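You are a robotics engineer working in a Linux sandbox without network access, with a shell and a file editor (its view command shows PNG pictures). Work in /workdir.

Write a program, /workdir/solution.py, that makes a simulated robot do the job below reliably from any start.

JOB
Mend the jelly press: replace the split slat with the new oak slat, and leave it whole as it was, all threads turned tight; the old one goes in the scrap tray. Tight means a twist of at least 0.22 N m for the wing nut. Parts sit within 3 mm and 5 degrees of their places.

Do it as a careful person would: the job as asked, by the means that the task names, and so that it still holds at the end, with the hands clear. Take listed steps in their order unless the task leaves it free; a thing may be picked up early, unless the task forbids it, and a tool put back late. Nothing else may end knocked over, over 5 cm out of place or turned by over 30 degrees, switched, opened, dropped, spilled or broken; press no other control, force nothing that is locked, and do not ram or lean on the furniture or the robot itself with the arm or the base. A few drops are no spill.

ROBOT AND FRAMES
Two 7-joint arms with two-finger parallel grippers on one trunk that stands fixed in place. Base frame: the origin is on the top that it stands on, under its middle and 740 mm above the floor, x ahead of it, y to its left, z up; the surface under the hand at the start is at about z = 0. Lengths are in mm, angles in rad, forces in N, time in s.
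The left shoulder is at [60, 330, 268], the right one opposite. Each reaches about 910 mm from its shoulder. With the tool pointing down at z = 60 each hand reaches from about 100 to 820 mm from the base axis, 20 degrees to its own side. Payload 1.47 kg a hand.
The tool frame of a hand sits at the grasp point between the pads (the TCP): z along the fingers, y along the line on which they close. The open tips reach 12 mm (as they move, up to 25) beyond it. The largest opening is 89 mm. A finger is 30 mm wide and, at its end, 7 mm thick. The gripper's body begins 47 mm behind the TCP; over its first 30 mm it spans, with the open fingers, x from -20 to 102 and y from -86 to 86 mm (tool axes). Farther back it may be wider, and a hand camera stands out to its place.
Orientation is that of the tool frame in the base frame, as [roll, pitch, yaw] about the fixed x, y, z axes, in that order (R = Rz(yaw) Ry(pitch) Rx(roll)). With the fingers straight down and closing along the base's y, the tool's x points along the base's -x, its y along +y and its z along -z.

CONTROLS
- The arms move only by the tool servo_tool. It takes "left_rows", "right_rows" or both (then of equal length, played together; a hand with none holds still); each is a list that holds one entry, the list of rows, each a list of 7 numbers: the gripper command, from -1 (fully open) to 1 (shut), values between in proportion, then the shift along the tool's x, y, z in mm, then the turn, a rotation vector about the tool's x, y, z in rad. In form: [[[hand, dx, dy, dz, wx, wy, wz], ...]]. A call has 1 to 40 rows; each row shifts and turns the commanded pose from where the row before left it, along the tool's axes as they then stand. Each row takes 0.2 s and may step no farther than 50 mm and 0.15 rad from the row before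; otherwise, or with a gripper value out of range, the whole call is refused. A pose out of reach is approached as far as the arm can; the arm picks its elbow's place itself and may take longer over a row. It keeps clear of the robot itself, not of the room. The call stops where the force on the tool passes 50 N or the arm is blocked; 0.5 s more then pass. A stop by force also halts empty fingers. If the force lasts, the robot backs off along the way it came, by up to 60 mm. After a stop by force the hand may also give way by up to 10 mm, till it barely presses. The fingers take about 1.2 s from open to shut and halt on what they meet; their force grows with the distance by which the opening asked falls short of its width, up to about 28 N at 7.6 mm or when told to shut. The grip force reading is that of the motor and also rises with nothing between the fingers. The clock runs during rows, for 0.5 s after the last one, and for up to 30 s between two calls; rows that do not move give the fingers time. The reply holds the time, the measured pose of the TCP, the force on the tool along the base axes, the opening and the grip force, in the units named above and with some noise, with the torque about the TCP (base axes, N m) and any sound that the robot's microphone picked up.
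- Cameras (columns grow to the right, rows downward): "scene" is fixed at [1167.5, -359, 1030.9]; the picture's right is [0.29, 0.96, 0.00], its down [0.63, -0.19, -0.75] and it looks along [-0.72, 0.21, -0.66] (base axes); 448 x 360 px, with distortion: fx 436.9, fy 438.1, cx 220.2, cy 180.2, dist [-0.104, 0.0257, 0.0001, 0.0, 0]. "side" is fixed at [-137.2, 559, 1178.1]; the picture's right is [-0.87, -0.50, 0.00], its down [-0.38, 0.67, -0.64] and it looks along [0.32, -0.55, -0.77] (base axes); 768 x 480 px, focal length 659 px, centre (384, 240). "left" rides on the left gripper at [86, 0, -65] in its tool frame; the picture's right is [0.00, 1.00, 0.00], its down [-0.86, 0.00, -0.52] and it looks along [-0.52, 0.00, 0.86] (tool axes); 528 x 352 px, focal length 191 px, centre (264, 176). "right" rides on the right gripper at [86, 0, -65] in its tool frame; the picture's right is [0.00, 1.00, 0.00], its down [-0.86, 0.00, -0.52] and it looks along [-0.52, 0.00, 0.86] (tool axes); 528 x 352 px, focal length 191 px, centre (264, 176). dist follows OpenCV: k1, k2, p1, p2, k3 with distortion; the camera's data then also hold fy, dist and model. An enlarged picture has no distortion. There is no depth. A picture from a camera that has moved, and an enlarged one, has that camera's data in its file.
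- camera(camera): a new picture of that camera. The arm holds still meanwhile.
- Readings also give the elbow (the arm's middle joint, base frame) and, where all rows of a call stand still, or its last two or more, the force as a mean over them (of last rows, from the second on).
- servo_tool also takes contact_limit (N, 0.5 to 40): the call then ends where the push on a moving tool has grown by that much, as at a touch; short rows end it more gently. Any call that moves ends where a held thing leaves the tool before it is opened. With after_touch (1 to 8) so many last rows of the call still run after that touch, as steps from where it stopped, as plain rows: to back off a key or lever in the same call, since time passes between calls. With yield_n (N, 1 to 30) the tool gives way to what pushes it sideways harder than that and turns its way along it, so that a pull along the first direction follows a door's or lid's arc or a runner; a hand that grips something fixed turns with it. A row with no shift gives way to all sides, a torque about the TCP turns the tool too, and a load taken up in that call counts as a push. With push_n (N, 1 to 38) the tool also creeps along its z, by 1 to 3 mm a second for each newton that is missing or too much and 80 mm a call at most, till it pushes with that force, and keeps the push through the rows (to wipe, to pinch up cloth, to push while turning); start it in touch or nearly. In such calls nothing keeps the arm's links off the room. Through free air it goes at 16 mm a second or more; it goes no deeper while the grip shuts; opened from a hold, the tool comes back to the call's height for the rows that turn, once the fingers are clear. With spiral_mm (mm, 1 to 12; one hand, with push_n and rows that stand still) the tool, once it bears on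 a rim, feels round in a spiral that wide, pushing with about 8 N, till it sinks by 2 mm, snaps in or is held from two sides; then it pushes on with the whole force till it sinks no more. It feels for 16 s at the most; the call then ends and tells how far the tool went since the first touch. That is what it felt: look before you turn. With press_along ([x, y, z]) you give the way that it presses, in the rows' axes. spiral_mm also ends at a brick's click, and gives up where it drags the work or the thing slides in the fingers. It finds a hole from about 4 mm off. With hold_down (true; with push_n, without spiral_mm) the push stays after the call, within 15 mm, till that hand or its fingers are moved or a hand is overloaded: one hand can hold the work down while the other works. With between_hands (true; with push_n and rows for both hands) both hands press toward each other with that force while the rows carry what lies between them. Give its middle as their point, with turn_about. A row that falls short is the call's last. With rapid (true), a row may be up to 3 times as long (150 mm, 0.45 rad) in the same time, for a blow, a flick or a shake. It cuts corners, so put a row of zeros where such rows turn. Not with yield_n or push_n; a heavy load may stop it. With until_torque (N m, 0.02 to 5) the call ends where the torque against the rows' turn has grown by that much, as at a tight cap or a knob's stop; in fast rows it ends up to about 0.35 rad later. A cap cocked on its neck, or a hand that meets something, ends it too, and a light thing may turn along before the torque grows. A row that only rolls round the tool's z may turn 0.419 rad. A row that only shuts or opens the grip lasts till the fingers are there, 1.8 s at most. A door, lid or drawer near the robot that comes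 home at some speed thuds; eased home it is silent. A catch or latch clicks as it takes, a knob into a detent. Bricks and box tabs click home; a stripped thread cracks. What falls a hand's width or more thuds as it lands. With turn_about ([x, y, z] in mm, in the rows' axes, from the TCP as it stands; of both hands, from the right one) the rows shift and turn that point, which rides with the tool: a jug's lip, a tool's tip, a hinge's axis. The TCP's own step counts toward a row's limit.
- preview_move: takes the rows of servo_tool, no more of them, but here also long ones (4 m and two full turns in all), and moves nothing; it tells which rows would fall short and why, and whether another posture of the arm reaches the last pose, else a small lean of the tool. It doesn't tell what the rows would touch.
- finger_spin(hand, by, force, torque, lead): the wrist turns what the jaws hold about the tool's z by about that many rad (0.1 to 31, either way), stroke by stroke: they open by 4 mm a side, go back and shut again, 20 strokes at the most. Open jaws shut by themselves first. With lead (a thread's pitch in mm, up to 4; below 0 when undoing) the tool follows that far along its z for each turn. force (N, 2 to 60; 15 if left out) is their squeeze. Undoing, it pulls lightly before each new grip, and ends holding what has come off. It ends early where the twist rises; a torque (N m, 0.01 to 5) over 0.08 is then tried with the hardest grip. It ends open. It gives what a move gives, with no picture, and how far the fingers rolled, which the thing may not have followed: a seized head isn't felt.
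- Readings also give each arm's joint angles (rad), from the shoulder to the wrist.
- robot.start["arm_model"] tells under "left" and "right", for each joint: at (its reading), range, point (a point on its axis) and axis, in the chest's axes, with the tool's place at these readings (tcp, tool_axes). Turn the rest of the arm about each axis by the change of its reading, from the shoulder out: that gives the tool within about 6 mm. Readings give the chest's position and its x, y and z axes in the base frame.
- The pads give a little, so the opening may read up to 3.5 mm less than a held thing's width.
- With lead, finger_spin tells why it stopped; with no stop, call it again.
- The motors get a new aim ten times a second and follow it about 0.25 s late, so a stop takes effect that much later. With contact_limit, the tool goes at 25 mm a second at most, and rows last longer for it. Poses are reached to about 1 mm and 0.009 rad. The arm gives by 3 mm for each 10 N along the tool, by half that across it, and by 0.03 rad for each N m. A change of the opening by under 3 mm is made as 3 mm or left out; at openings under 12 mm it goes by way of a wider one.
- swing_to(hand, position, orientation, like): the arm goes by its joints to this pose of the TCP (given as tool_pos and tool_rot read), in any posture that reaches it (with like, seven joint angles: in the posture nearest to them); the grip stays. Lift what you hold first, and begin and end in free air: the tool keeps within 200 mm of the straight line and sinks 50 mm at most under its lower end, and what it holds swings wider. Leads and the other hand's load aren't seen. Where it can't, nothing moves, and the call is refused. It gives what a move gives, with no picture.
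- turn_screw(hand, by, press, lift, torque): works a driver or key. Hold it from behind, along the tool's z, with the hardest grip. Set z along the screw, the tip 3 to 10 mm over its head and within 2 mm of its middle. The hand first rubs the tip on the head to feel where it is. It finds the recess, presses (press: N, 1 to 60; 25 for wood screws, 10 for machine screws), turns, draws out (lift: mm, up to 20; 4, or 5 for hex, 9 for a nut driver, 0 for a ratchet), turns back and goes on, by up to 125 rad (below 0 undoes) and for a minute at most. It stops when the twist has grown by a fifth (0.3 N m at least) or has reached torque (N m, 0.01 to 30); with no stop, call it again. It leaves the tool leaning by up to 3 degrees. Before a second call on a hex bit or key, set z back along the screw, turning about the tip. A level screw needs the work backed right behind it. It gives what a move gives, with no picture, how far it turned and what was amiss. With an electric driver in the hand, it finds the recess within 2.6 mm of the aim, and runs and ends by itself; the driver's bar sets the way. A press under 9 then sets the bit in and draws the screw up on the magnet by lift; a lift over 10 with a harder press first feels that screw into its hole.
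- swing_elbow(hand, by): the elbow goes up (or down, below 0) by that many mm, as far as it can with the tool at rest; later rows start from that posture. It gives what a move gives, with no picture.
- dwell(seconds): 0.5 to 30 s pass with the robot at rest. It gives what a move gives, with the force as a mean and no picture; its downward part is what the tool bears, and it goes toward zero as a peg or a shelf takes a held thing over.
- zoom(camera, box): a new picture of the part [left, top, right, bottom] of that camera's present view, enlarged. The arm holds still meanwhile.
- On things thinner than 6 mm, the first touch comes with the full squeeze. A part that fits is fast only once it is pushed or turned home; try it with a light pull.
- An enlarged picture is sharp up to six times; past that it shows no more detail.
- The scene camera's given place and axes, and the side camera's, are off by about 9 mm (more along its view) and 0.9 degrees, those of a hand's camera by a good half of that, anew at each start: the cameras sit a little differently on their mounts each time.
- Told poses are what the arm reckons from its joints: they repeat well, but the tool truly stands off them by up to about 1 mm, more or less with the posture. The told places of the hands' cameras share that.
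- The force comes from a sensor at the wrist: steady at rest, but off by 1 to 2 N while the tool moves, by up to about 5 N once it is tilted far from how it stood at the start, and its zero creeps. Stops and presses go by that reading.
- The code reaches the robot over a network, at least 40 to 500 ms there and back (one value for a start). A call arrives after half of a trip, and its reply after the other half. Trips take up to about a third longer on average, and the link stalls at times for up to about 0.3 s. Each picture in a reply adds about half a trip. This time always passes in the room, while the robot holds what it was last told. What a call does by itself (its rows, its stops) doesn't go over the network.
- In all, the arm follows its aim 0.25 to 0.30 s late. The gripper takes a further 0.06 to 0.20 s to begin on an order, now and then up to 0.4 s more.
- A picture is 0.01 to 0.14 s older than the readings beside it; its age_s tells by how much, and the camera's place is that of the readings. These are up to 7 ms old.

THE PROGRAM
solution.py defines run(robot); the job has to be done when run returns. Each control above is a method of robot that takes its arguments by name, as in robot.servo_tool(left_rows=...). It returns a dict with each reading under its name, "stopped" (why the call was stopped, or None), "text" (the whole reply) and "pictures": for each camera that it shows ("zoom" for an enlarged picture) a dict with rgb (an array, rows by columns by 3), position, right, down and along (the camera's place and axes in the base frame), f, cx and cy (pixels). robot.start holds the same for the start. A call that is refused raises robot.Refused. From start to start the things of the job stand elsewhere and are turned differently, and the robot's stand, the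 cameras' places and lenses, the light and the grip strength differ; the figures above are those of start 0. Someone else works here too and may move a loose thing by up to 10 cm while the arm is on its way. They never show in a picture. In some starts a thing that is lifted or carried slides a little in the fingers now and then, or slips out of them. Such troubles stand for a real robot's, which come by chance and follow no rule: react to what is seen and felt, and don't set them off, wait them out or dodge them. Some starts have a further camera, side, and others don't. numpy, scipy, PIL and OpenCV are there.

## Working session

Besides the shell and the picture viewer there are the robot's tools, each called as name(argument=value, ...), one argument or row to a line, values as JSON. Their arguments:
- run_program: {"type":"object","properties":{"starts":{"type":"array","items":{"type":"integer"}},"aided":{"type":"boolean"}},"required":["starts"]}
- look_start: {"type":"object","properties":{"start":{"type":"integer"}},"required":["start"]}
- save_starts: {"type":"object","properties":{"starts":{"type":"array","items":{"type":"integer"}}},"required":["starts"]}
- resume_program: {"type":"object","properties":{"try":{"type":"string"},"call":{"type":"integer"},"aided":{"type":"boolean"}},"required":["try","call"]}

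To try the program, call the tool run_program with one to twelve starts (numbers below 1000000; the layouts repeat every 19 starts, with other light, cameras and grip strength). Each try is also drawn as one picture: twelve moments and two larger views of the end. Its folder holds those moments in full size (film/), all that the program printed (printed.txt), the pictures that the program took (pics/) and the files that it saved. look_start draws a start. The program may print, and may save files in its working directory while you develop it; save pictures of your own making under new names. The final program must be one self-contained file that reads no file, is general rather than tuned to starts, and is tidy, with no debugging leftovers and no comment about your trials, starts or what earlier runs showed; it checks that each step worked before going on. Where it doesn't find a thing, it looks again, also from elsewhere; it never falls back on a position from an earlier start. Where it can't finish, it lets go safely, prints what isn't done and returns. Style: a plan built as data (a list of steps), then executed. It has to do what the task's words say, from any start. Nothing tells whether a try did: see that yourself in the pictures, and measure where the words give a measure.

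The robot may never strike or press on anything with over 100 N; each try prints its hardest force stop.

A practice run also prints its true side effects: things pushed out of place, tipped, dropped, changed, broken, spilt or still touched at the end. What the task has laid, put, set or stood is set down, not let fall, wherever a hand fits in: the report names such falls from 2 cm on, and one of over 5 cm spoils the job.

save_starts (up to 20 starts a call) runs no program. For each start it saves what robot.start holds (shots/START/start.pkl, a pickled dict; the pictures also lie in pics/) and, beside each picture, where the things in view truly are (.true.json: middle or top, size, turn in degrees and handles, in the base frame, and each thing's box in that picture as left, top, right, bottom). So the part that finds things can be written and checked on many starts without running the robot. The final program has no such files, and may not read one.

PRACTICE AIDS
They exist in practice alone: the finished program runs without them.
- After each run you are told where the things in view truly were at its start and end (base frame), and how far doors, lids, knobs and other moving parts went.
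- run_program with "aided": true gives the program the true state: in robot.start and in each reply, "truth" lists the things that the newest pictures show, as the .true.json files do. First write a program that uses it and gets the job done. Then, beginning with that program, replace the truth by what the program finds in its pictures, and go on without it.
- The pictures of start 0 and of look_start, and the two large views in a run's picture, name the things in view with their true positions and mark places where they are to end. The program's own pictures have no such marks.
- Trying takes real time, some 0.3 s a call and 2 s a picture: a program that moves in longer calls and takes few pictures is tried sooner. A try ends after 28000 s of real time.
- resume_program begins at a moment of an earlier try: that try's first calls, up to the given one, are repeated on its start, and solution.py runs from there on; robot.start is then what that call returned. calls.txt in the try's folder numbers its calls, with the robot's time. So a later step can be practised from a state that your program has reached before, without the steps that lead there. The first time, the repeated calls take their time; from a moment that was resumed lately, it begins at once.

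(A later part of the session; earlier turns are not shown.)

run_program(
  starts=[53,71,72,73,74,75,76,77,78,79],
  aided=true,
)

```text
start 53: the program ran to its end; ended at 1037 s after 628 calls; force stops 0; side effects: none; picture: runs/037_start53/film.png
truly, at the start (base frame, mm): jelly press base middle [318.0, 62.0, 109.0], turned -143.0 degrees; oak slat middle [244.0, -305.0, 52.0], turned -91.0 degrees; oak slat middle [274.0, 76.0, 68.0], turned -107.0 degrees; oak slat middle [274.0, 47.0, 68.0], turned -71.0 degrees; oak slat middle [291.0, 24.0, 68.0], turned -35.0 degrees; oak slat middle [319.0, 16.0, 68.0], turned 1.0 degrees; oak slat middle [345.0, 25.0, 68.0], turned 37.0 degrees; oak slat middle [361.0, 77.0, 68.0], turned 109.0 degrees; oak slat middle [344.0, 100.0, 68.0], turned 145.0 degrees; oak slat middle [317.0, 108.0, 68.0], turned -179.0 degrees; cage hoop middle [318.0, 62.0, 104.0], turned -143.0 degrees; filling collar middle [318.0, 62.0, 123.0], turned -143.0 degrees; press yoke middle [318.0, 62.0, 183.0], turned -143.0 degrees; wing nut middle [387.0, 114.0, 202.0], turned -143.0 degrees; wing nut middle [248.0, 10.0, 202.0], turned -143.0 degrees; split slat middle [290.0, 99.0, 68.0], turned -143.0 degrees
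truly, at the end (base frame, mm): jelly press base middle [319.0, 63.0, 109.0], turned -143.0 degrees; oak slat middle [291.0, 100.0, 68.0], turned -143.0 degrees; oak slat middle [275.0, 48.0, 68.0], turned -71.0 degrees; oak slat middle [292.0, 25.0, 68.0], turned -35.0 degrees; oak slat middle [319.0, 17.0, 68.0], turned 1.0 degrees; oak slat middle [346.0, 26.0, 68.0], turned 37.0 degrees; cage hoop middle [319.0, 64.0, 104.0], turned -142.0 degrees; filling collar middle [318.0, 63.0, 123.0], turned -159.0 degrees; press yoke middle [319.0, 63.0, 183.0], turned -143.0 degrees; wing nut middle [388.0, 115.0, 202.0], turned 115.0 degrees; wing nut middle [249.0, 11.0, 202.0], turned 121.0 degrees; split slat middle [355.0, -290.0, 27.0], turned -105.0 degrees; scrap tray inside top [354.0, -291.0, 16.0], turned -92.0 degrees; press board middle [307.0, -105.0, 14.0], turned -91.0 degrees

start 71: the program ran to its end; ended at 1235 s after 661 calls; force stops 0; side effects: none; picture: runs/037_start71/film.png
truly, at the start (base frame, mm): jelly press base middle [306.0, 51.0, 109.0], turned -82.0 degrees; oak slat middle [273.0, -217.0, 52.0], turned -88.0 degrees; oak slat middle [273.0, 18.0, 68.0], turned -46.0 degrees; oak slat middle [298.0, 5.0, 68.0], turned -10.0 degrees; oak slat middle [326.0, 9.0, 68.0], turned 26.0 degrees; oak slat middle [347.0, 29.0, 68.0], turned 62.0 degrees; oak slat middle [351.0, 57.0, 68.0], turned 98.0 degrees; oak slat middle [339.0, 83.0, 68.0], turned 134.0 degrees; oak slat middle [313.0, 96.0, 68.0], turned 170.0 degrees; oak slat middle [285.0, 92.0, 68.0], turned -154.0 degrees; oak slat middle [265.0, 72.0, 68.0], turned -118.0 degrees; cage hoop middle [306.0, 51.0, 104.0], turned -82.0 degrees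; filling collar middle [306.0, 51.0, 123.0], turned -82.0 degrees; press yoke middle [306.0, 51.0, 183.0], turned -82.0 degrees; wing nut middle [293.0, 137.0, 202.0], turned -82.0 degrees; wing nut middle [319.0, -36.0, 202.0], turned -82.0 degrees
truly, at the end (base frame, mm): jelly press base middle [305.0, 50.0, 109.0], turned -82.0 degrees; oak slat middle [260.0, 43.0, 68.0], turned 98.0 degrees; oak slat middle [298.0, 4.0, 68.0], turned -10.0 degrees; oak slat middle [326.0, 8.0, 68.0], turned 26.0 degrees; oak slat middle [346.0, 28.0, 68.0], turned 62.0 degrees; oak slat middle [351.0, 56.0, 68.0], turned 98.0 degrees; oak slat middle [338.0, 82.0, 68.0], turned 134.0 degrees; oak slat middle [313.0, 95.0, 68.0], turned 170.0 degrees; oak slat middle [285.0, 91.0, 68.0], turned -154.0 degrees; oak slat middle [265.0, 71.0, 68.0], turned -118.0 degrees; cage hoop middle [306.0, 51.0, 104.0], turned -81.0 degrees; filling collar middle [306.0, 50.0, 123.0], turned -81.0 degrees; press yoke middle [306.0, 50.0, 183.0], turned -82.0 degrees; wing nut middle [293.0, 136.0, 202.0], turned -56.0 degrees; wing nut middle [318.0, -36.0, 202.0], turned 107.0 degrees; split slat middle [377.0, -148.0, 27.0], turned -17.0 degrees

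start 72: the program ran to its end; ended at 1002 s after 655 calls; force stops 0; side effects: none; picture: runs/037_start72/film.png
truly, at the start (base frame, mm): jelly press base middle [318.0, 62.0, 109.0], turned -143.0 degrees; oak slat middle [244.0, -305.0, 52.0], turned -91.0 degrees; oak slat middle [274.0, 76.0, 68.0], turned -107.0 degrees; oak slat middle [274.0, 47.0, 68.0], turned -71.0 degrees; oak slat middle [291.0, 24.0, 68.0], turned -35.0 degrees; oak slat middle [319.0, 16.0, 68.0], turned 1.0 degrees; oak slat middle [345.0, 25.0, 68.0], turned 37.0 degrees; oak slat middle [344.0, 100.0, 68.0], turned 145.0 degrees; oak slat middle [317.0, 108.0, 68.0], turned -179.0 degrees; cage hoop middle [318.0, 62.0, 104.0], turned -143.0 degrees; filling collar middle [318.0, 62.0, 123.0], turned -143.0 degrees; press yoke middle [318.0, 62.0, 183.0], turned -143.0 degrees; wing nut middle [387.0, 114.0, 202.0], turned -143.0 degrees; wing nut middle [248.0, 10.0, 202.0], turned -143.0 degrees; split slat middle [290.0, 99.0, 68.0], turned -143.0 degrees; scrap tray inside top [354.0, -291.0, 16.0], turned -92.0 degrees
truly, at the end (base frame, mm): jelly press base middle [317.0, 63.0, 109.0], turned -143.0 degrees; oak slat middle [290.0, 100.0, 68.0], turned 37.0 degrees; oak slat middle [273.0, 77.0, 68.0], turned -107.0 degrees; oak slat middle [274.0, 48.0, 68.0], turned -71.0 degrees; oak slat middle [344.0, 100.0, 68.0], turned 145.0 degrees; oak slat middle [317.0, 109.0, 68.0], turned -179.0 degrees; cage hoop middle [317.0, 62.0, 104.0], turned -143.0 degrees; filling collar middle [317.0, 62.0, 123.0], turned -160.0 degrees; press yoke middle [317.0, 62.0, 183.0], turned -143.0 degrees; wing nut middle [387.0, 115.0, 202.0],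 turned -70.0 degrees; wing nut middle [248.0, 10.0, 202.0], turned -60.0 degrees; split slat middle [352.0, -287.0, 27.0], turned -101.0 degrees; scrap tray inside top [354.0, -291.0, 16.0], turned -92.0 degrees; press board middle [307.0, -105.0, 14.0], turned -91.0 degrees

start 73: the program ran to its end; ended at 1226 s after 660 calls; force stops 0; side effects: none; picture: runs/037_start73/film.png
truly, at the start (base frame, mm): jelly press base middle [391.0, -127.0, 109.0], turned -101.0 degrees; oak slat middle [328.0, -352.0, 52.0], turned -90.0 degrees; oak slat middle [350.0, -146.0, 68.0], turned -65.0 degrees; oak slat middle [369.0, -167.0, 68.0], turned -29.0 degrees; oak slat middle [397.0, -173.0, 68.0], turned 7.0 degrees; oak slat middle [422.0, -161.0, 68.0], turned 43.0 degrees; oak slat middle [436.0, -136.0, 68.0], turned 79.0 degrees; oak slat middle [433.0, -108.0, 68.0], turned 115.0 degrees; oak slat middle [414.0, -87.0, 68.0], turned 151.0 degrees; oak slat middle [386.0, -81.0, 68.0], turned -173.0 degrees; oak slat middle [360.0, -93.0, 68.0], turned -137.0 degrees; cage hoop middle [391.0, -127.0, 104.0], turned -101.0 degrees; filling collar middle [391.0, -127.0, 123.0], turned -101.0 degrees; press yoke middle [391.0, -127.0, 183.0], turned -101.0 degrees; wing nut middle [408.0, -42.0, 202.0], turned -101.0 degrees; wing nut middle [374.0, -212.0, 202.0], turned -101.0 degrees
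truly, at the end (base frame, mm): jelly press base middle [391.0, -126.0, 109.0], turned -101.0 degrees; oak slat middle [346.0, -117.0, 68.0], turned -101.0 degrees; oak slat middle [350.0, -146.0, 68.0], turned -65.0 degrees; oak slat middle [397.0, -172.0, 68.0], turned 6.0 degrees; oak slat middle [423.0, -160.0, 68.0], turned 43.0 degrees; oak slat middle [436.0, -135.0, 68.0], turned 79.0 degrees; oak slat middle [433.0, -107.0, 68.0], turned 115.0 degrees; oak slat middle [414.0, -86.0, 68.0], turned 151.0 degrees; oak slat middle [386.0, -81.0, 68.0], turned -173.0 degrees; oak slat middle [360.0, -92.0, 68.0], turned -137.0 degrees; cage hoop middle [391.0, -126.0, 104.0], turned -100.0 degrees; filling collar middle [392.0, -127.0, 123.0], turned -99.0 degrees; press yoke middle [392.0, -127.0, 183.0], turned -101.0 degrees; wing nut middle [408.0, -41.0, 202.0], turned 99.0 degrees; wing nut middle [374.0, -212.0, 202.0], turned 82.0 degrees; split slat middle [429.0, -336.0, 27.0], turned 148.0 degrees
first wing nut: the first wing nut was not where it had been

start 74: the program ran to its end; ended at 1219 s after 667 calls; force stops 0; side effects: none; picture: runs/037_start74/film.png
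truly, at the start (base frame, mm): jelly press base middle [299.0, 126.0, 109.0], turned -114.0 degrees; oak slat middle [203.0, -156.0, 52.0], turned -93.0 degrees; oak slat middle [254.0, 116.0, 68.0], turned -78.0 degrees; oak slat middle [269.0, 92.0, 68.0], turned -42.0 degrees; oak slat middle [304.0, 172.0, 68.0], turned 174.0 degrees; oak slat middle [276.0, 166.0, 68.0], turned -150.0 degrees; cage hoop middle [299.0, 126.0, 104.0], turned -114.0 degrees; filling collar middle [299.0, 126.0, 123.0], turned -114.0 degrees; press yoke middle [299.0, 126.0, 183.0], turned -114.0 degrees; wing nut middle [334.0, 206.0, 202.0], turned -114.0 degrees; wing nut middle [264.0, 46.0, 202.0], turned -114.0 degrees; split slat middle [257.0, 145.0, 68.0], turned -114.0 degrees; scrap tray inside top [312.0, -224.0, 16.0], turned -93.0 degrees; press board middle [274.0, 40.0, 14.0], turned -93.0 degrees; scrap tray middle [312.0, -224.0, 25.0], turned -93.0 degrees
truly, at the end (base frame, mm): jelly press base middle [298.0, 126.0, 109.0], turned -114.0 degrees; oak slat middle [256.0, 146.0, 68.0], turned 66.0 degrees; oak slat middle [253.0, 117.0, 68.0], turned -78.0 degrees; oak slat middle [268.0, 92.0, 68.0], turned -42.0 degrees; oak slat middle [303.0, 172.0, 68.0], turned 174.0 degrees; oak slat middle [275.0, 166.0, 68.0], turned -150.0 degrees; cage hoop middle [299.0, 127.0, 104.0], turned -118.0 degrees; filling collar middle [299.0, 127.0, 123.0], turned -113.0 degrees; press yoke middle [299.0, 127.0, 183.0], turned -114.0 degrees; wing nut middle [334.0, 206.0, 202.0], turned 121.0 degrees; wing nut middle [263.0, 47.0, 202.0], turned 123.0 degrees; split slat middle [310.0, -222.0, 27.0], turned -152.0 degrees; scrap tray inside top [312.0, -224.0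, 16.0], turned -93.0 degrees; press board middle [274.0, 40.0, 14.0], turned -93.0 degrees

start 75: the program ran to its end; ended at 1186 s after 643 calls; force stops 0; side effects: none; picture: runs/037_start75/film.png
truly, at the start (base frame, mm): jelly press base middle [350.0, 89.0, 109.0], turned -111.0 degrees; oak slat middle [296.0, -70.0, 52.0], turned -87.0 degrees; oak slat middle [306.0, 77.0, 68.0], turned -75.0 degrees; oak slat middle [347.0, 43.0, 68.0], turned -3.0 degrees; oak slat middle [375.0, 50.0, 68.0], turned 33.0 degrees; oak slat middle [393.0, 72.0, 68.0], turned 69.0 degrees; oak slat middle [395.0, 101.0, 68.0], turned 105.0 degrees; oak slat middle [379.0, 125.0, 68.0], turned 141.0 degrees; oak slat middle [353.0, 135.0, 68.0], turned 177.0 degrees; oak slat middle [325.0, 128.0, 68.0], turned -147.0 degrees; cage hoop middle [350.0, 89.0, 104.0], turned -111.0 degrees; filling collar middle [350.0, 89.0, 123.0], turned -111.0 degrees; press yoke middle [350.0, 89.0, 183.0], turned -111.0 degrees; wing nut middle [382.0, 170.0, 202.0], turned -111.0 degrees; wing nut middle [318.0, 8.0, 202.0], turned -111.0 degrees; split slat middle [307.0, 106.0, 68.0], turned -111.0 degrees
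truly, at the end (base frame, mm): jelly press base middle [350.0, 90.0, 109.0], turned -112.0 degrees; oak slat middle [307.0, 106.0, 68.0], turned -111.0 degrees; oak slat middle [306.0, 78.0, 68.0], turned -76.0 degrees; oak slat middle [321.0, 54.0, 68.0], turned -40.0 degrees; oak slat middle [347.0, 44.0, 68.0], turned -3.0 degrees; oak slat middle [375.0, 51.0, 68.0], turned 33.0 degrees; oak slat middle [393.0, 73.0, 68.0], turned 68.0 degrees; oak slat middle [395.0, 101.0, 68.0], turned 104.0 degrees; oak slat middle [379.0, 125.0, 68.0], turned 140.0 degrees; oak slat middle [353.0, 136.0, 68.0], turned 177.0 degrees; oak slat middle [325.0, 128.0, 68.0], turned -148.0 degrees; cage hoop middle [350.0, 90.0, 104.0], turned -110.0 degrees; filling collar middle [350.0, 90.0, 123.0], turned -112.0 degrees; press yoke middle [351.0, 90.0, 183.0], turned -111.0 degrees; wing nut middle [382.0, 171.0, 202.0], turned 112.0 degrees; wing nut middle [318.0, 9.0, 202.0], turned 113.0 degrees

start 76: the program ran to its end; ended at 1074 s after 648 calls; force stops 0; side effects: none; picture: runs/037_start76/film.png
truly, at the start (base frame, mm): jelly press base middle [295.0, 53.0, 109.0], turned -115.0 degrees; oak slat middle [253.0, -267.0, 52.0], turned -89.0 degrees; oak slat middle [249.0, 44.0, 68.0], turned -79.0 degrees; oak slat middle [263.0, 19.0, 68.0], turned -43.0 degrees; oak slat middle [289.0, 7.0, 68.0], turned -7.0 degrees; oak slat middle [317.0, 12.0, 68.0], turned 29.0 degrees; oak slat middle [336.0, 33.0, 68.0], turned 65.0 degrees; oak slat middle [340.0, 61.0, 68.0], turned 101.0 degrees; oak slat middle [301.0, 98.0, 68.0], turned 173.0 degrees; oak slat middle [273.0, 93.0, 68.0], turned -151.0 degrees; cage hoop middle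 [295.0, 53.0, 104.0], turned -115.0 degrees; filling collar middle [295.0, 53.0, 123.0], turned -115.0 degrees; press yoke middle [295.0, 53.0, 183.0], turned -115.0 degrees; wing nut middle [332.0, 131.0, 202.0], turned -115.0 degrees; wing nut middle [257.0, -26.0, 202.0], turned -115.0 degrees; split slat middle [253.0, 72.0, 68.0], turned -115.0 degrees
truly, at the end (base frame, mm): jelly press base middle [296.0, 52.0, 109.0], turned -116.0 degrees; oak slat middle [254.0, 72.0, 68.0], turned 64.0 degrees; oak slat middle [250.0, 44.0, 68.0], turned -80.0 degrees; oak slat middle [264.0, 19.0, 68.0], turned -44.0 degrees; oak slat middle [290.0, 6.0, 68.0], turned -8.0 degrees; oak slat middle [318.0, 12.0, 68.0], turned 29.0 degrees; oak slat middle [337.0, 32.0, 68.0], turned 64.0 degrees; oak slat middle [341.0, 61.0, 68.0], turned 100.0 degrees; oak slat middle [302.0, 98.0, 68.0], turned 172.0 degrees; oak slat middle [274.0, 93.0, 68.0], turned -152.0 degrees; cage hoop middle [296.0, 53.0, 104.0], turned -116.0 degrees; filling collar middle [296.0, 52.0, 123.0], turned -114.0 degrees; press yoke middle [296.0, 53.0, 183.0], turned -116.0 degrees; wing nut middle [333.0, 130.0, 202.0], turned -63.0 degrees; wing nut middle [258.0, -26.0, 202.0], turned -64.0 degrees; split slat middle [348.0, -186.0, 27.0], turned -55.0 degrees

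start 77: the program ran to its end; ended at 1063 s after 656 calls; force stops 0; side effects: none; picture: runs/037_start77/film.png
truly, at the start (base frame, mm): jelly press base middle [375.0, -82.0, 109.0], turned -113.0 degrees; oak slat middle [311.0, -332.0, 52.0], turned -89.0 degrees; oak slat middle [331.0, -92.0, 68.0], turned -77.0 degrees; oak slat middle [345.0, -117.0, 68.0], turned -41.0 degrees; oak slat middle [371.0, -128.0, 68.0], turned -5.0 degrees; oak slat middle [399.0, -122.0, 68.0], turned 31.0 degrees; oak slat middle [418.0, -100.0, 68.0], turned 67.0 degrees; oak slat middle [420.0, -72.0, 68.0], turned 103.0 degrees; oak slat middle [406.0, -47.0, 68.0], turned 139.0 degrees; oak slat middle [379.0, -36.0, 68.0], turned 175.0 degrees; oak slat middle [352.0, -43.0, 68.0], turned -149.0 degrees; cage hoop middle [375.0, -82.0, 104.0], turned -113.0 degrees; filling collar middle [375.0, -82.0, 123.0], turned -113.0 degrees; press yoke middle [375.0, -82.0, 183.0], turned -113.0 degrees; wing nut middle [410.0, -2.0, 202.0], turned -113.0 degrees; wing nut middle [341.0, -162.0, 202.0], turned -113.0 degrees
truly, at the end (base frame, mm): jelly press base middle [376.0, -81.0, 109.0], turned -113.0 degrees; oak slat middle [334.0, -62.0, 68.0], turned 67.0 degrees; oak slat middle [331.0, -91.0, 68.0], turned -77.0 degrees; oak slat middle [372.0, -127.0, 68.0], turned -5.0 degrees; oak slat middle [400.0, -120.0, 68.0], turned 31.0 degrees; oak slat middle [419.0, -99.0, 68.0], turned 67.0 degrees; oak slat middle [421.0, -71.0, 68.0], turned 103.0 degrees; oak slat middle [407.0, -46.0, 68.0], turned 139.0 degrees; oak slat middle [380.0, -35.0, 68.0], turned 175.0 degrees; oak slat middle [353.0, -41.0, 68.0], turned -149.0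 degrees; cage hoop middle [376.0, -81.0, 104.0], turned -113.0 degrees; filling collar middle [377.0, -81.0, 123.0], turned -114.0 degrees; press yoke middle [377.0, -80.0, 183.0], turned -113.0 degrees; wing nut middle [411.0, -1.0, 202.0], turned 98.0 degrees; wing nut middle [342.0, -161.0, 202.0], turned 88.0 degrees; split slat middle [436.0, -314.0, 27.0], turned -154.0 degrees

start 78: the program ran to its end; ended at 1124 s after 710 calls; force stops 0; side effects: none; picture: runs/037_start78/film.png
truly, at the start (base frame, mm): jelly press base middle [289.0, -9.0, 109.0], turned -111.0 degrees; oak slat middle [196.0, -220.0, 52.0], turned -94.0 degrees; oak slat middle [245.0, -21.0, 68.0], turned -75.0 degrees; oak slat middle [286.0, -55.0, 68.0], turned -3.0 degrees; oak slat middle [314.0, -48.0, 68.0], turned 33.0 degrees; oak slat middle [332.0, -26.0, 68.0], turned 69.0 degrees; oak slat middle [334.0, 3.0, 68.0], turned 105.0 degrees; oak slat middle [318.0, 26.0, 68.0], turned 141.0 degrees; oak slat middle [292.0, 37.0, 68.0], turned 177.0 degrees; oak slat middle [264.0, 30.0, 68.0], turned -147.0 degrees; cage hoop middle [289.0, -9.0, 104.0], turned -111.0 degrees; filling collar middle [289.0, -9.0, 123.0], turned -111.0 degrees; press yoke middle [289.0, -9.0, 183.0], turned -111.0 degrees; wing nut middle [321.0, 72.0, 202.0], turned -111.0 degrees; wing nut middle [257.0, -90.0, 202.0], turned -111.0 degrees; split slat middle [246.0, 8.0, 68.0], turned -111.0 degrees
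truly, at the end (base frame, mm): jelly press base middle [289.0, -11.0, 109.0], turned -111.0 degrees; oak slat middle [246.0, 6.0, 68.0], turned -111.0 degrees; oak slat middle [244.0, -22.0, 68.0], turned -75.0 degrees; oak slat middle [286.0, -57.0, 68.0], turned -3.0 degrees; oak slat middle [313.0, -50.0, 68.0], turned 33.0 degrees; oak slat middle [332.0, -28.0, 68.0], turned 69.0 degrees; oak slat middle [333.0, 1.0, 68.0], turned 105.0 degrees; oak slat middle [318.0, 25.0, 68.0], turned 141.0 degrees; oak slat middle [291.0, 35.0, 68.0], turned 177.0 degrees; oak slat middle [264.0, 28.0, 68.0], turned -147.0 degrees; cage hoop middle [289.0, -11.0, 104.0], turned -111.0 degrees; filling collar middle [290.0, -12.0, 123.0], turned -119.0 degrees; press yoke middle [289.0, -11.0, 183.0], turned -111.0 degrees; wing nut middle [320.0, 70.0, 202.0], turned 118.0 degrees; wing nut middle [257.0, -92.0, 202.0], turned 112.0 degrees; split slat middle [308.0, -232.0, 27.0], turned 163.0 degrees
collar: the collar was not where it had been
yoke: it slipped out of the fingers

start 79: the program ran to its end; ended at 1059 s after 651 calls; force stops 0; side effects: none; picture: runs/037_start79/film.png
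truly, at the start (base frame, mm): jelly press base middle [278.0, 91.0, 109.0], turned -72.0 degrees; oak slat middle [207.0, -158.0, 52.0], turned -90.0 degrees; oak slat middle [277.0, 45.0, 68.0], turned 0.0 degrees; oak slat middle [305.0, 54.0, 68.0], turned 36.0 degrees; oak slat middle [321.0, 77.0, 68.0], turned 72.0 degrees; oak slat middle [322.0, 105.0, 68.0], turned 108.0 degrees; oak slat middle [305.0, 128.0, 68.0], turned 144.0 degrees; oak slat middle [278.0, 137.0, 68.0], turned 180.0 degrees; oak slat middle [251.0, 129.0, 68.0], turned -144.0 degrees; oak slat middle [234.0, 106.0, 68.0], turned -108.0 degrees; cage hoop middle [278.0, 91.0, 104.0], turned -72.0 degrees; filling collar middle [278.0, 91.0, 123.0], turned -72.0 degrees; press yoke middle [278.0, 91.0, 183.0], turned -72.0 degrees; wing nut middle [252.0, 174.0, 202.0], turned -72.0 degrees; wing nut middle [304.0, 8.0, 202.0], turned -72.0 degrees; split slat middle [234.0, 77.0, 68.0], turned -72.0 degrees
truly, at the end (base frame, mm): jelly press base middle [277.0, 90.0, 109.0], turned -73.0 degrees; oak slat middle [233.0, 76.0, 68.0], turned 107.0 degrees; oak slat middle [277.0, 44.0, 68.0], turned -1.0 degrees; oak slat middle [304.0, 52.0, 68.0], turned 35.0 degrees; oak slat middle [320.0, 75.0, 68.0], turned 72.0 degrees; oak slat middle [321.0, 103.0, 68.0], turned 108.0 degrees; oak slat middle [304.0, 127.0, 68.0], turned 144.0 degrees; oak slat middle [277.0, 136.0, 68.0], turned 179.0 degrees; oak slat middle [250.0, 128.0, 68.0], turned -145.0 degrees; oak slat middle [233.0, 105.0, 68.0], turned -109.0 degrees; cage hoop middle [277.0, 91.0, 104.0], turned -73.0 degrees; filling collar middle [278.0, 90.0, 123.0], turned -72.0 degrees; press yoke middle [278.0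, 90.0, 183.0], turned -73.0 degrees; wing nut middle [251.0, 173.0, 202.0], turned -52.0 degrees; wing nut middle [303.0, 7.0, 202.0], turned 114.0 degrees; split slat middle [320.0, -219.0, 27.0], turned -164.0 degrees
```

```bash
cd /workdir && cat build.sh && wc -l src/*.py && cat src/a_head.py src/b_shape.py src/c_parts.py
```

```text
#!/bin/bash
cd /workdir; cat src/[a-y]_*.py "$@" > solution.py; python -c "import solution"
   92 src/a_head.py
  128 src/b_shape.py
  153 src/c_parts.py
  263 src/d_vision.py
  159 src/e_arm.py
  189 src/f_scene.py
  737 src/g_job.py
 1721 total
"""Mend the jelly press: take it apart, swap the split slat for the new one, build it up again.

The right arm does the work. Parts are found by fitting their edges to pictures from the hand
camera, whose mount is first calibrated on the press. Lengths are in mm, angles in rad.
"""
import contextlib
import copy
import functools
import itertools
from collections import namedtuple

import cv2
import numpy as np
from scipy.optimize import least_squares
from scipy.spatial import cKDTree
from scipy.spatial.transform import Rotation

deg = np.radians
UP = np.array([0.0, 0.0, 1.0])


class Trouble(Exception):
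    """A step did not go as planned."""


class Dropped(Trouble):
    """The held thing has left the fingers."""


class Lost(Exception):
    """A thing is nowhere to be seen, so trying again is of no use."""


# ---------------------------------------------------------------- poses (4 x 4 matrices)

def shift(x=0.0, y=0.0, z=0.0):
    pose = np.eye(4)
    pose[:3, 3] = x, y, z
    return pose


def turn(x=0.0, y=0.0, z=0.0):
    pose = np.eye(4)
    pose[:3, :3] = Rotation.from_rotvec([x, y, z]).as_matrix()
    return pose


def standing(x, y, z, yaw=0.0):
    return shift(x, y, z) @ turn(z=yaw)


def raised(pose, height):
    return shift(z=height) @ pose


def inverse(pose):
    return np.linalg.inv(pose)


def moved(pose, points):
    return np.asarray(points, float) @ pose[:3, :3].T + pose[:3, 3]


def rotvec(pose):
    return Rotation.from_matrix(pose[:3, :3]).as_rotvec()


def yaw_of(pose):
    return np.arctan2(pose[1, 0], pose[0, 0])


def tilt_of(pose):
    return np.arccos(np.clip(pose[2, 2], -1, 1))


def angle_between(first, second):
    return np.linalg.norm(rotvec(inverse(first) @ second))


def wrap(angle, period=2 * np.pi):
    return (angle + period / 2) % period - period / 2


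def unit(vectors):
    return vectors / np.maximum(np.linalg.norm(vectors, axis=-1, keepdims=True), 1e-12)


def span(first, second):
    """Level distance between two poses."""
    return np.linalg.norm(first[:2, 3] - second[:2, 3])


# ---------------------------------------------------------------- shapes
# A solid is a closed stack of rings of points, shaped (rings, points, 3).

def lathe(*profile, sides=36, x=0.0):
    """The solid swept by a closed (radius, height) profile about an upright axis."""
    angle = (np.arange(sides) + 0.5) * 2 * np.pi / sides
    return np.array([np.c_[x + r * np.cos(angle), r * np.sin(angle), np.full(sides, z)]
                     for r, z in profile])


def rod(radius, low, high, sides=24, x=0.0):
    return lathe((0, low), (radius, low), (radius, high), (0, high), sides=sides, x=x)


def loft(*layers):
    """The solid through (outline, height) layers, from the bottom up."""
    rings = [np.c_[outline, np.full(len(outline), z)] for outline, z in layers]
    caps = [np.tile(ring.mean(0), (len(ring), 1)) for ring in (rings[0], rings[-1])]
    return np.array([caps[0], *rings, caps[1]])


def oblong(half_x, half_y, x=0.0, y=0.0):
    return np.array([[1, -1], [1, 1], [-1, 1], [-1, -1]]) * [half_x, half_y] + [x, y]


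def block(half_x, half_y, low, high, x=0.0, y=0.0):
    outline = oblong(half_x, half_y, x, y)
    return loft((outline, low), (outline, high))


def rounded(half_x, half_y, radius, z):
    """One ring: an oblong with round corners."""
    ring = [[cx + radius * np.cos(a), cy + radius * np.sin(a), z]
            for k, (cx, cy) in enumerate(oblong(half_x - radius, half_y - radius))
            for a in (k - 1 + np.linspace(0, 1, 5)) * np.pi / 2]
    return np.array(ring)


class Shape:
    """A thing's triangles, and points along those of its edges that can show in a picture.

    The plain solids hide what lies behind them, but their own edges are not looked for.
    """

    def __init__(self, solids, plain=(), spacing=3.0):
        triangles, edges = [], [np.empty((0, 12))]
        for index, rings in enumerate([*solids, *plain]):
            beside, above = np.roll(rings, -1, 1), np.roll(rings, -1, 0)
            across = np.roll(beside, -1, 0)
            normal = unit(np.cross(across - rings, above - beside))
            triangles += [np.stack(corners, 2).reshape(-1, 3, 3)
                          for corners in ((rings, beside, across), (rings, across, above))]
            if index < len(solids):
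                edges += [np.concatenate([rings, end, normal, np.roll(normal, 1, axis)], 2).reshape(-1, 12)
                          for end, axis in ((beside, 0), (above, 1))]
        triangles = np.concatenate(triangles)
        area = np.cross(triangles[:, 1] - triangles[:, 0], triangles[:, 2] - triangles[:, 0])
        self.triangles = triangles[np.linalg.norm(area, axis=1) > 1e-6]
        start, end, left, right = np.split(np.concatenate(edges), 4, axis=1)
        length = np.linalg.norm(end - start, axis=1)
        bend = np.sum(left * right, 1)
        real = (length > 0.3) & (bend < 0.9995) & (np.linalg.norm(left, axis=1) * np.linalg.norm(right, axis=1) > 0.5)
        count = np.where(real, np.maximum(1, np.round(length / spacing)), 0).astype(int)
        edge = np.repeat(np.arange(len(count)), count)
        share = (np.arange(len(edge)) - (np.cumsum(count) - count)[edge] + 0.5) / count[edge]
        self.points = start[edge] + (end - start)[edge] * share[:, None]
        self.along = unit(end - start)[edge]
        self.left, self.right, self.sharp = left[edge], right[edge], bend[edge] < 0.87

    @classmethod
    def joined(cls, carrier, riders):
        """One rigid shape made of a carrier and its (shape, pose) riders. The skin is that of the carrier alone."""
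        whole, members = cls.__new__(cls), [(carrier, np.eye(4)), *riders]
        whole.skin = carrier.skin
        for name in ("triangles", "points"):
            setattr(whole, name, np.concatenate([moved(pose, getattr(s, name)) for s, pose in members]))
        for name in ("along", "left", "right"):
            setattr(whole, name, np.concatenate([getattr(s, name) @ pose[:3, :3].T for s, pose in members]))
        whole.sharp = np.concatenate([shape.sharp for shape, _ in members])
        return whole

    @property
    def middle(self):
        return (self.points.min(0) + self.points.max(0)) / 2

    def resting(self, attitude):
        """The pose in which it lies on the ground over the origin, turned like attitude."""
        pose = turn(*rotvec(attitude)) @ shift(*-self.middle)
        return raised(pose, -moved(pose, self.triangles)[..., 2].min())

    def around(self, point, radius):
        """The same shape, with only those edge points that lie near the point."""
        part, near = copy.copy(self), np.linalg.norm(self.points - point, axis=1) < radius
        for name in ("points", "along", "left", "right", "sharp"):
            setattr(part, name, getattr(self, name)[near])
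        return part

    def facing(self, eye):
        """Which edge points lie on an outline or a crease, seen from eye (in the shape's frame)."""
        sight = unit(eye - self.points)
        left, right = np.sum(self.left * sight, 1), np.sum(self.right * sight, 1)
        end_on = np.abs(np.sum(self.along * sight, 1)) > 0.97
        return ((left * right < 0) | (self.sharp & (left > 0) & (right > 0))) & ~end_on

    @functools.lru_cache(64)
    def skin(self, count=300):
        """Points spread evenly over the surface."""
        a, b, c = self.triangles.transpose(1, 0, 2)
        area = np.cumsum(np.linalg.norm(np.cross(b - a, c - a), axis=1))
        pick = np.searchsorted(area, (np.arange(count) + 0.5) * area[-1] / count)
        weights = np.random.default_rng(0).dirichlet(np.ones(3), count)
        return np.einsum("nk,nki->ni", weights, self.triangles[pick])


def in_sight(points, eye, things):
    """Which of the points none of the (shape, pose) things hides from eye."""
    rays = points - eye
    rays = (rays * (1 - 0.8 / np.linalg.norm(rays, axis=1, keepdims=True))).T.astype(np.float32)
    clear = np.ones(len(points), bool)
    for shape, pose in things:
        corners = moved(pose, shape.triangles) - eye
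        corners = corners[np.linalg.det(corners) < -1.0]
        for first in range(0, len(corners), 200):
            weights = np.linalg.inv(corners[first:first + 200]).transpose(2, 0, 1).astype(np.float32) @ rays[:, clear]
            clear[clear] = ~((weights.min(0) > -1e-5) & (weights.sum(0) > 1)).any(0)
    return clear


# ---------------------------------------------------------------- the parts
# Each part's origin is the middle of its underside; its x runs along its length.

BOARD_HALF = np.array([325.0, 125.0])
BOARD_TOP = 12.0
TRAY_FLOOR = 4.0
POST_X = 87.0
THREAD_PITCH = 1.25
THREAD_LENGTH = 8.0
PAD = 16.0
DOWN = np.diag([-1.0, 1.0, -1.0, 1.0])


def decagon(*profile):
    """Like lathe, with ten flat sides at the profile's radii."""
    corners = [(radius / np.cos(np.pi / 10), z) for radius, z in profile]
    return moved(turn(z=np.pi / 10), lathe(*corners, sides=10))


def base_shape():
    half = np.array([[105, -28.5], [105, 28.5], [58.5, 72], [-58.5, 72]])
    plate = np.vstack([half, -half])
    solids = [loft((plate, 0), (plate, 16)),
              lathe((66, 16), (69, 16), (69, 28), (66, 28)),
              decagon((50.5, 16), (55.4, 16), (55.4, 36), (50.5, 36)),
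              decagon((0, 16), (41.6, 16), (41.6, 36), (0, 36))]
    for x in (-POST_X, POST_X):
        solids += [rod(6.9, 16, 167, 16, x), lathe((0, 167), (4, 167), (4, 192), (3.1, 193), (0, 193), x=x)]
    return Shape(solids, [rod(11, 16, 28, 8, x) for x in (-POST_X, POST_X)])


def yoke_shape():
    handle = moved(shift(z=109) @ turn(x=np.pi / 2), rod(3.9, -40, 40, 16))
    boss = lathe((0, 66), (14, 66), (12, 77), (0, 77), sides=24)
    holes = [rod(4.6, 65.9, 66.05, 16, x) for x in (-POST_X, POST_X)]
    return Shape([block(100, 14, 54, 66), boss, rod(9, 100, 116), handle, rod(33, 0, 10, 32), *holes], [rod(6, 10, 100, 8)])


def nut_shape():
    outline = np.array([[6.4, 2.5], [18.8, 8.6], [18.8, 19.5], [17.2, 22], [10.9, 22], [6, 11.4]])
    wing = moved(turn(x=np.pi / 2), loft((outline, -2.4), (outline, 2.4)))
    hub = lathe((4.3, 0), (9, 0), (8.05, 12.2), (4.3, 12.2), sides=24)
    return Shape([hub, wing, moved(turn(z=np.pi), wing)], spacing=1.5)


def tray_shape():
    rim = [(59.2, 49.2, 12.6, 24.85), (61.1, 51.1, 14.5, 24.85), (61.1, 51.1, 14.5, 25), (59.2, 49.2, 12.6, 25)]
    pan = [(0.2, 0.2, 0.1, 0), (57.6, 47.6, 12.5, 0), (59.7, 49.7, 12.5, 24.85), rim[0],
           (56.1, 46.1, 11.5, TRAY_FLOOR), (0.2, 0.2, 0.1, TRAY_FLOOR)]
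    return Shape(*([np.array([rounded(*ring) for ring in rings])] for rings in (rim, pan)), spacing=4)


def hand_shape(opening):
    """The gripper with its camera and wrist, in the tool's frame."""
    tip, pad = np.sqrt(55 ** 2 - (opening / 2 - 9) ** 2) - 30, opening / 2
    solids = [block(29, 56, -120, -45, x=8), block(18, 30, -117, -76, x=-35), rod(52, -260, -115, 12),
              block(14, 14, -92, -69, x=92)]
    for side in (-1, 1):
        solids += [block(15.5, 4, tip - 48, tip + 0.5, y=side * (pad + 3.6)),
                   block(9, 8, tip - 56, tip - 9, y=side * (pad + 8)),
                   loft((oblong(15, 26, y=side * 36), -46), (oblong(15, 12, y=side * (pad + 16)), tip - 33))]
    return Shape([], solids)


@functools.lru_cache
def hand_points(opening, leaning=False):
    """The gripper's corners and points all over it; where it leans, the joints behind it come low as well."""
    shape, joints = hand_shape(opening), Shape([], [rod(120, -290, -205, 12)])
    corners = np.unique(shape.triangles.reshape(-1, 3), axis=0)
    return np.vstack([corners, shape.skin(1200), joints.skin(500 if leaning else 0)])


def is_red(rgb):
    red, green, blue = np.moveaxis(rgb, -1, 0)
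    return (red > 1.5 * green) & (red - green > 3 * (green - blue))


def is_blue(rgb):
    return rgb[..., 2] > 1.2 * rgb[..., 0]


def is_brass(rgb):
    red, green, blue = np.moveaxis(rgb, -1, 0)
    return (blue < 0.5 * green) & (red < 2.2 * green)


def is_oak(rgb):
    red, green, blue = np.moveaxis(rgb, -1, 0)
    return (red > 1.3 * blue) & (green > 1.08 * blue) & (red < 2.2 * green)


def is_grey(rgb):
    red, _, blue = np.moveaxis(rgb, -1, 0)
    return (red < 1.6 * blue + 10) & (blue < 1.35 * red + 5)


# looks: in how many turns about its z it looks the same (0 for all).
# rests: the ways it may come to lie, as tilts about its x after a turn about its z, in degrees.
# grips: the usual one comes first.
Kind = namedtuple("Kind", "shape colour looks rests grips fitting", defaults=[[(0, 0)], (), None])
# pose: the tool's, in the part's frame. opening: to come in with. width: to expect between the pads.
# leans: the degrees by which the tool may lean about its closing line.
# rest, then: a makeshift grip only serves to put the part down in the pose rest, to be taken with the grip then.
Grip = namedtuple("Grip", "pose opening width leans rest then", defaults=[(0,), np.eye(4), None])
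# How far it may be off in the fingers; the height over its seat to aim from; the depth and slack of the seat.
Fitting = namedtuple("Fitting", "play hover depth slack")


def from_above(height, yaw=0.0):
    return standing(0, 0, height, deg(yaw)) @ DOWN


def leaned(grip, lean):
    """The grip with the tool leaning by so many degrees about the line between the pads."""
    return grip._replace(pose=grip.pose @ shift(z=PAD) @ turn(y=deg(lean)) @ shift(z=-PAD))


SLAT_SHAPE = Shape([loft((oblong(11, 4), 0), (oblong(11, 4), 76), (oblong(9.2, 2.2), 80))], spacing=2)
END_FOR_END = shift(z=80) @ turn(y=np.pi)
HOOP_SHAPE = Shape([lathe((54, 0), (57, 0), (57, 17), (40, 17), (40, 12), (51, 12))], spacing=4)
COLLAR_SHAPE = Shape([lathe((36, 0), (39, 0), (39, 7), (45, 7), (45, 10), (52, 35), (49, 35), (42, 10), (36, 10))],
                     spacing=4)
RING_RESTS = [(0, 0), (12, 0), (25, 0), (40, 0)]
ALL_LEANS = (0, 20, 40, 55, 70, 90, 112, 135)

BOARD = Kind(Shape([block(*BOARD_HALF, 0, BOARD_TOP)], spacing=8), is_oak, 2)
BASE = Kind(base_shape(), is_red, 2)
TRAY = Kind(tray_shape(), is_blue, 2)
HOLDER = Kind(Shape([block(22, 15.8, 0, 16)], spacing=2), is_oak, 2)
SLAT = Kind(SLAT_SHAPE, is_oak, 2, [(0, 0), (90, 0), (90, 90), (72, 0), (108, 0)],
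            [Grip(from_above(87), 20, 8, ALL_LEANS), Grip(from_above(80, 90), 33, 22, ALL_LEANS)],
            Fitting((0.5, 0.5, 5, 0.003, 0.003, 0.01), 90, 20, 0.45))
SPLIT_SLAT = SLAT._replace(colour=is_grey)
NUT = Kind(nut_shape(), is_brass, 2, [(0, 0), (55, 0), (95, 14), (95, -14), (118, 0), (150, 0), (180, 0)],
           [Grip(from_above(28), 32, 16.7, (0, 10, 20)), Grip(from_above(24, 90), 50, 37.3, (55,)),
            Grip(from_above(27.5, 90), 50, 37.3, (0, 20, 40, 94, 115, 135))],
           Fitting((0.05, 0.05, 5, 0.01, 0.01, 0.3), 30, 6, 1.0))
YOKE = Kind(yoke_shape(), is_red, 2, [(0, 0), (20, 90), (39, 90), (86, 0)],
            [Grip(from_above(126, 90), 46, 18, (0, 20, 45))],
            Fitting((3, 3, 5, 0.03, 0.03, 0.3), 42, 26, 1.2))
HOOP = Kind(HOOP_SHAPE, is_red, 0, RING_RESTS,
            [Grip(shift(y=-47.2) @ from_above(30), 38, 19)],
            Fitting((3, 3, 5, 0.05, 0.05, 1e-6), 32, 12, 1.5))
COLLAR = Kind(COLLAR_SHAPE, is_grey, 0, RING_RESTS,
              [Grip(shift(0, -48.5, 38.5) @ turn(x=deg(11)) @ DOWN, 26, 5.3)],
              Fitting((3, 3, 5, 0.05, 0.05, 1e-6), 28, 7, 1.2))

# Where the parts sit, in the base's frame.
SLAT_SEATS = [turn(z=k * np.pi / 5) @ shift(0, -46, 16) for k in range(10)]
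HOOP_SEAT, COLLAR_SEAT, YOKE_SEAT = shift(z=84), shift(z=94), shift(z=113)
NUT_SEATS = [shift(x, 0, 179) for x in (-POST_X, POST_X)]
```

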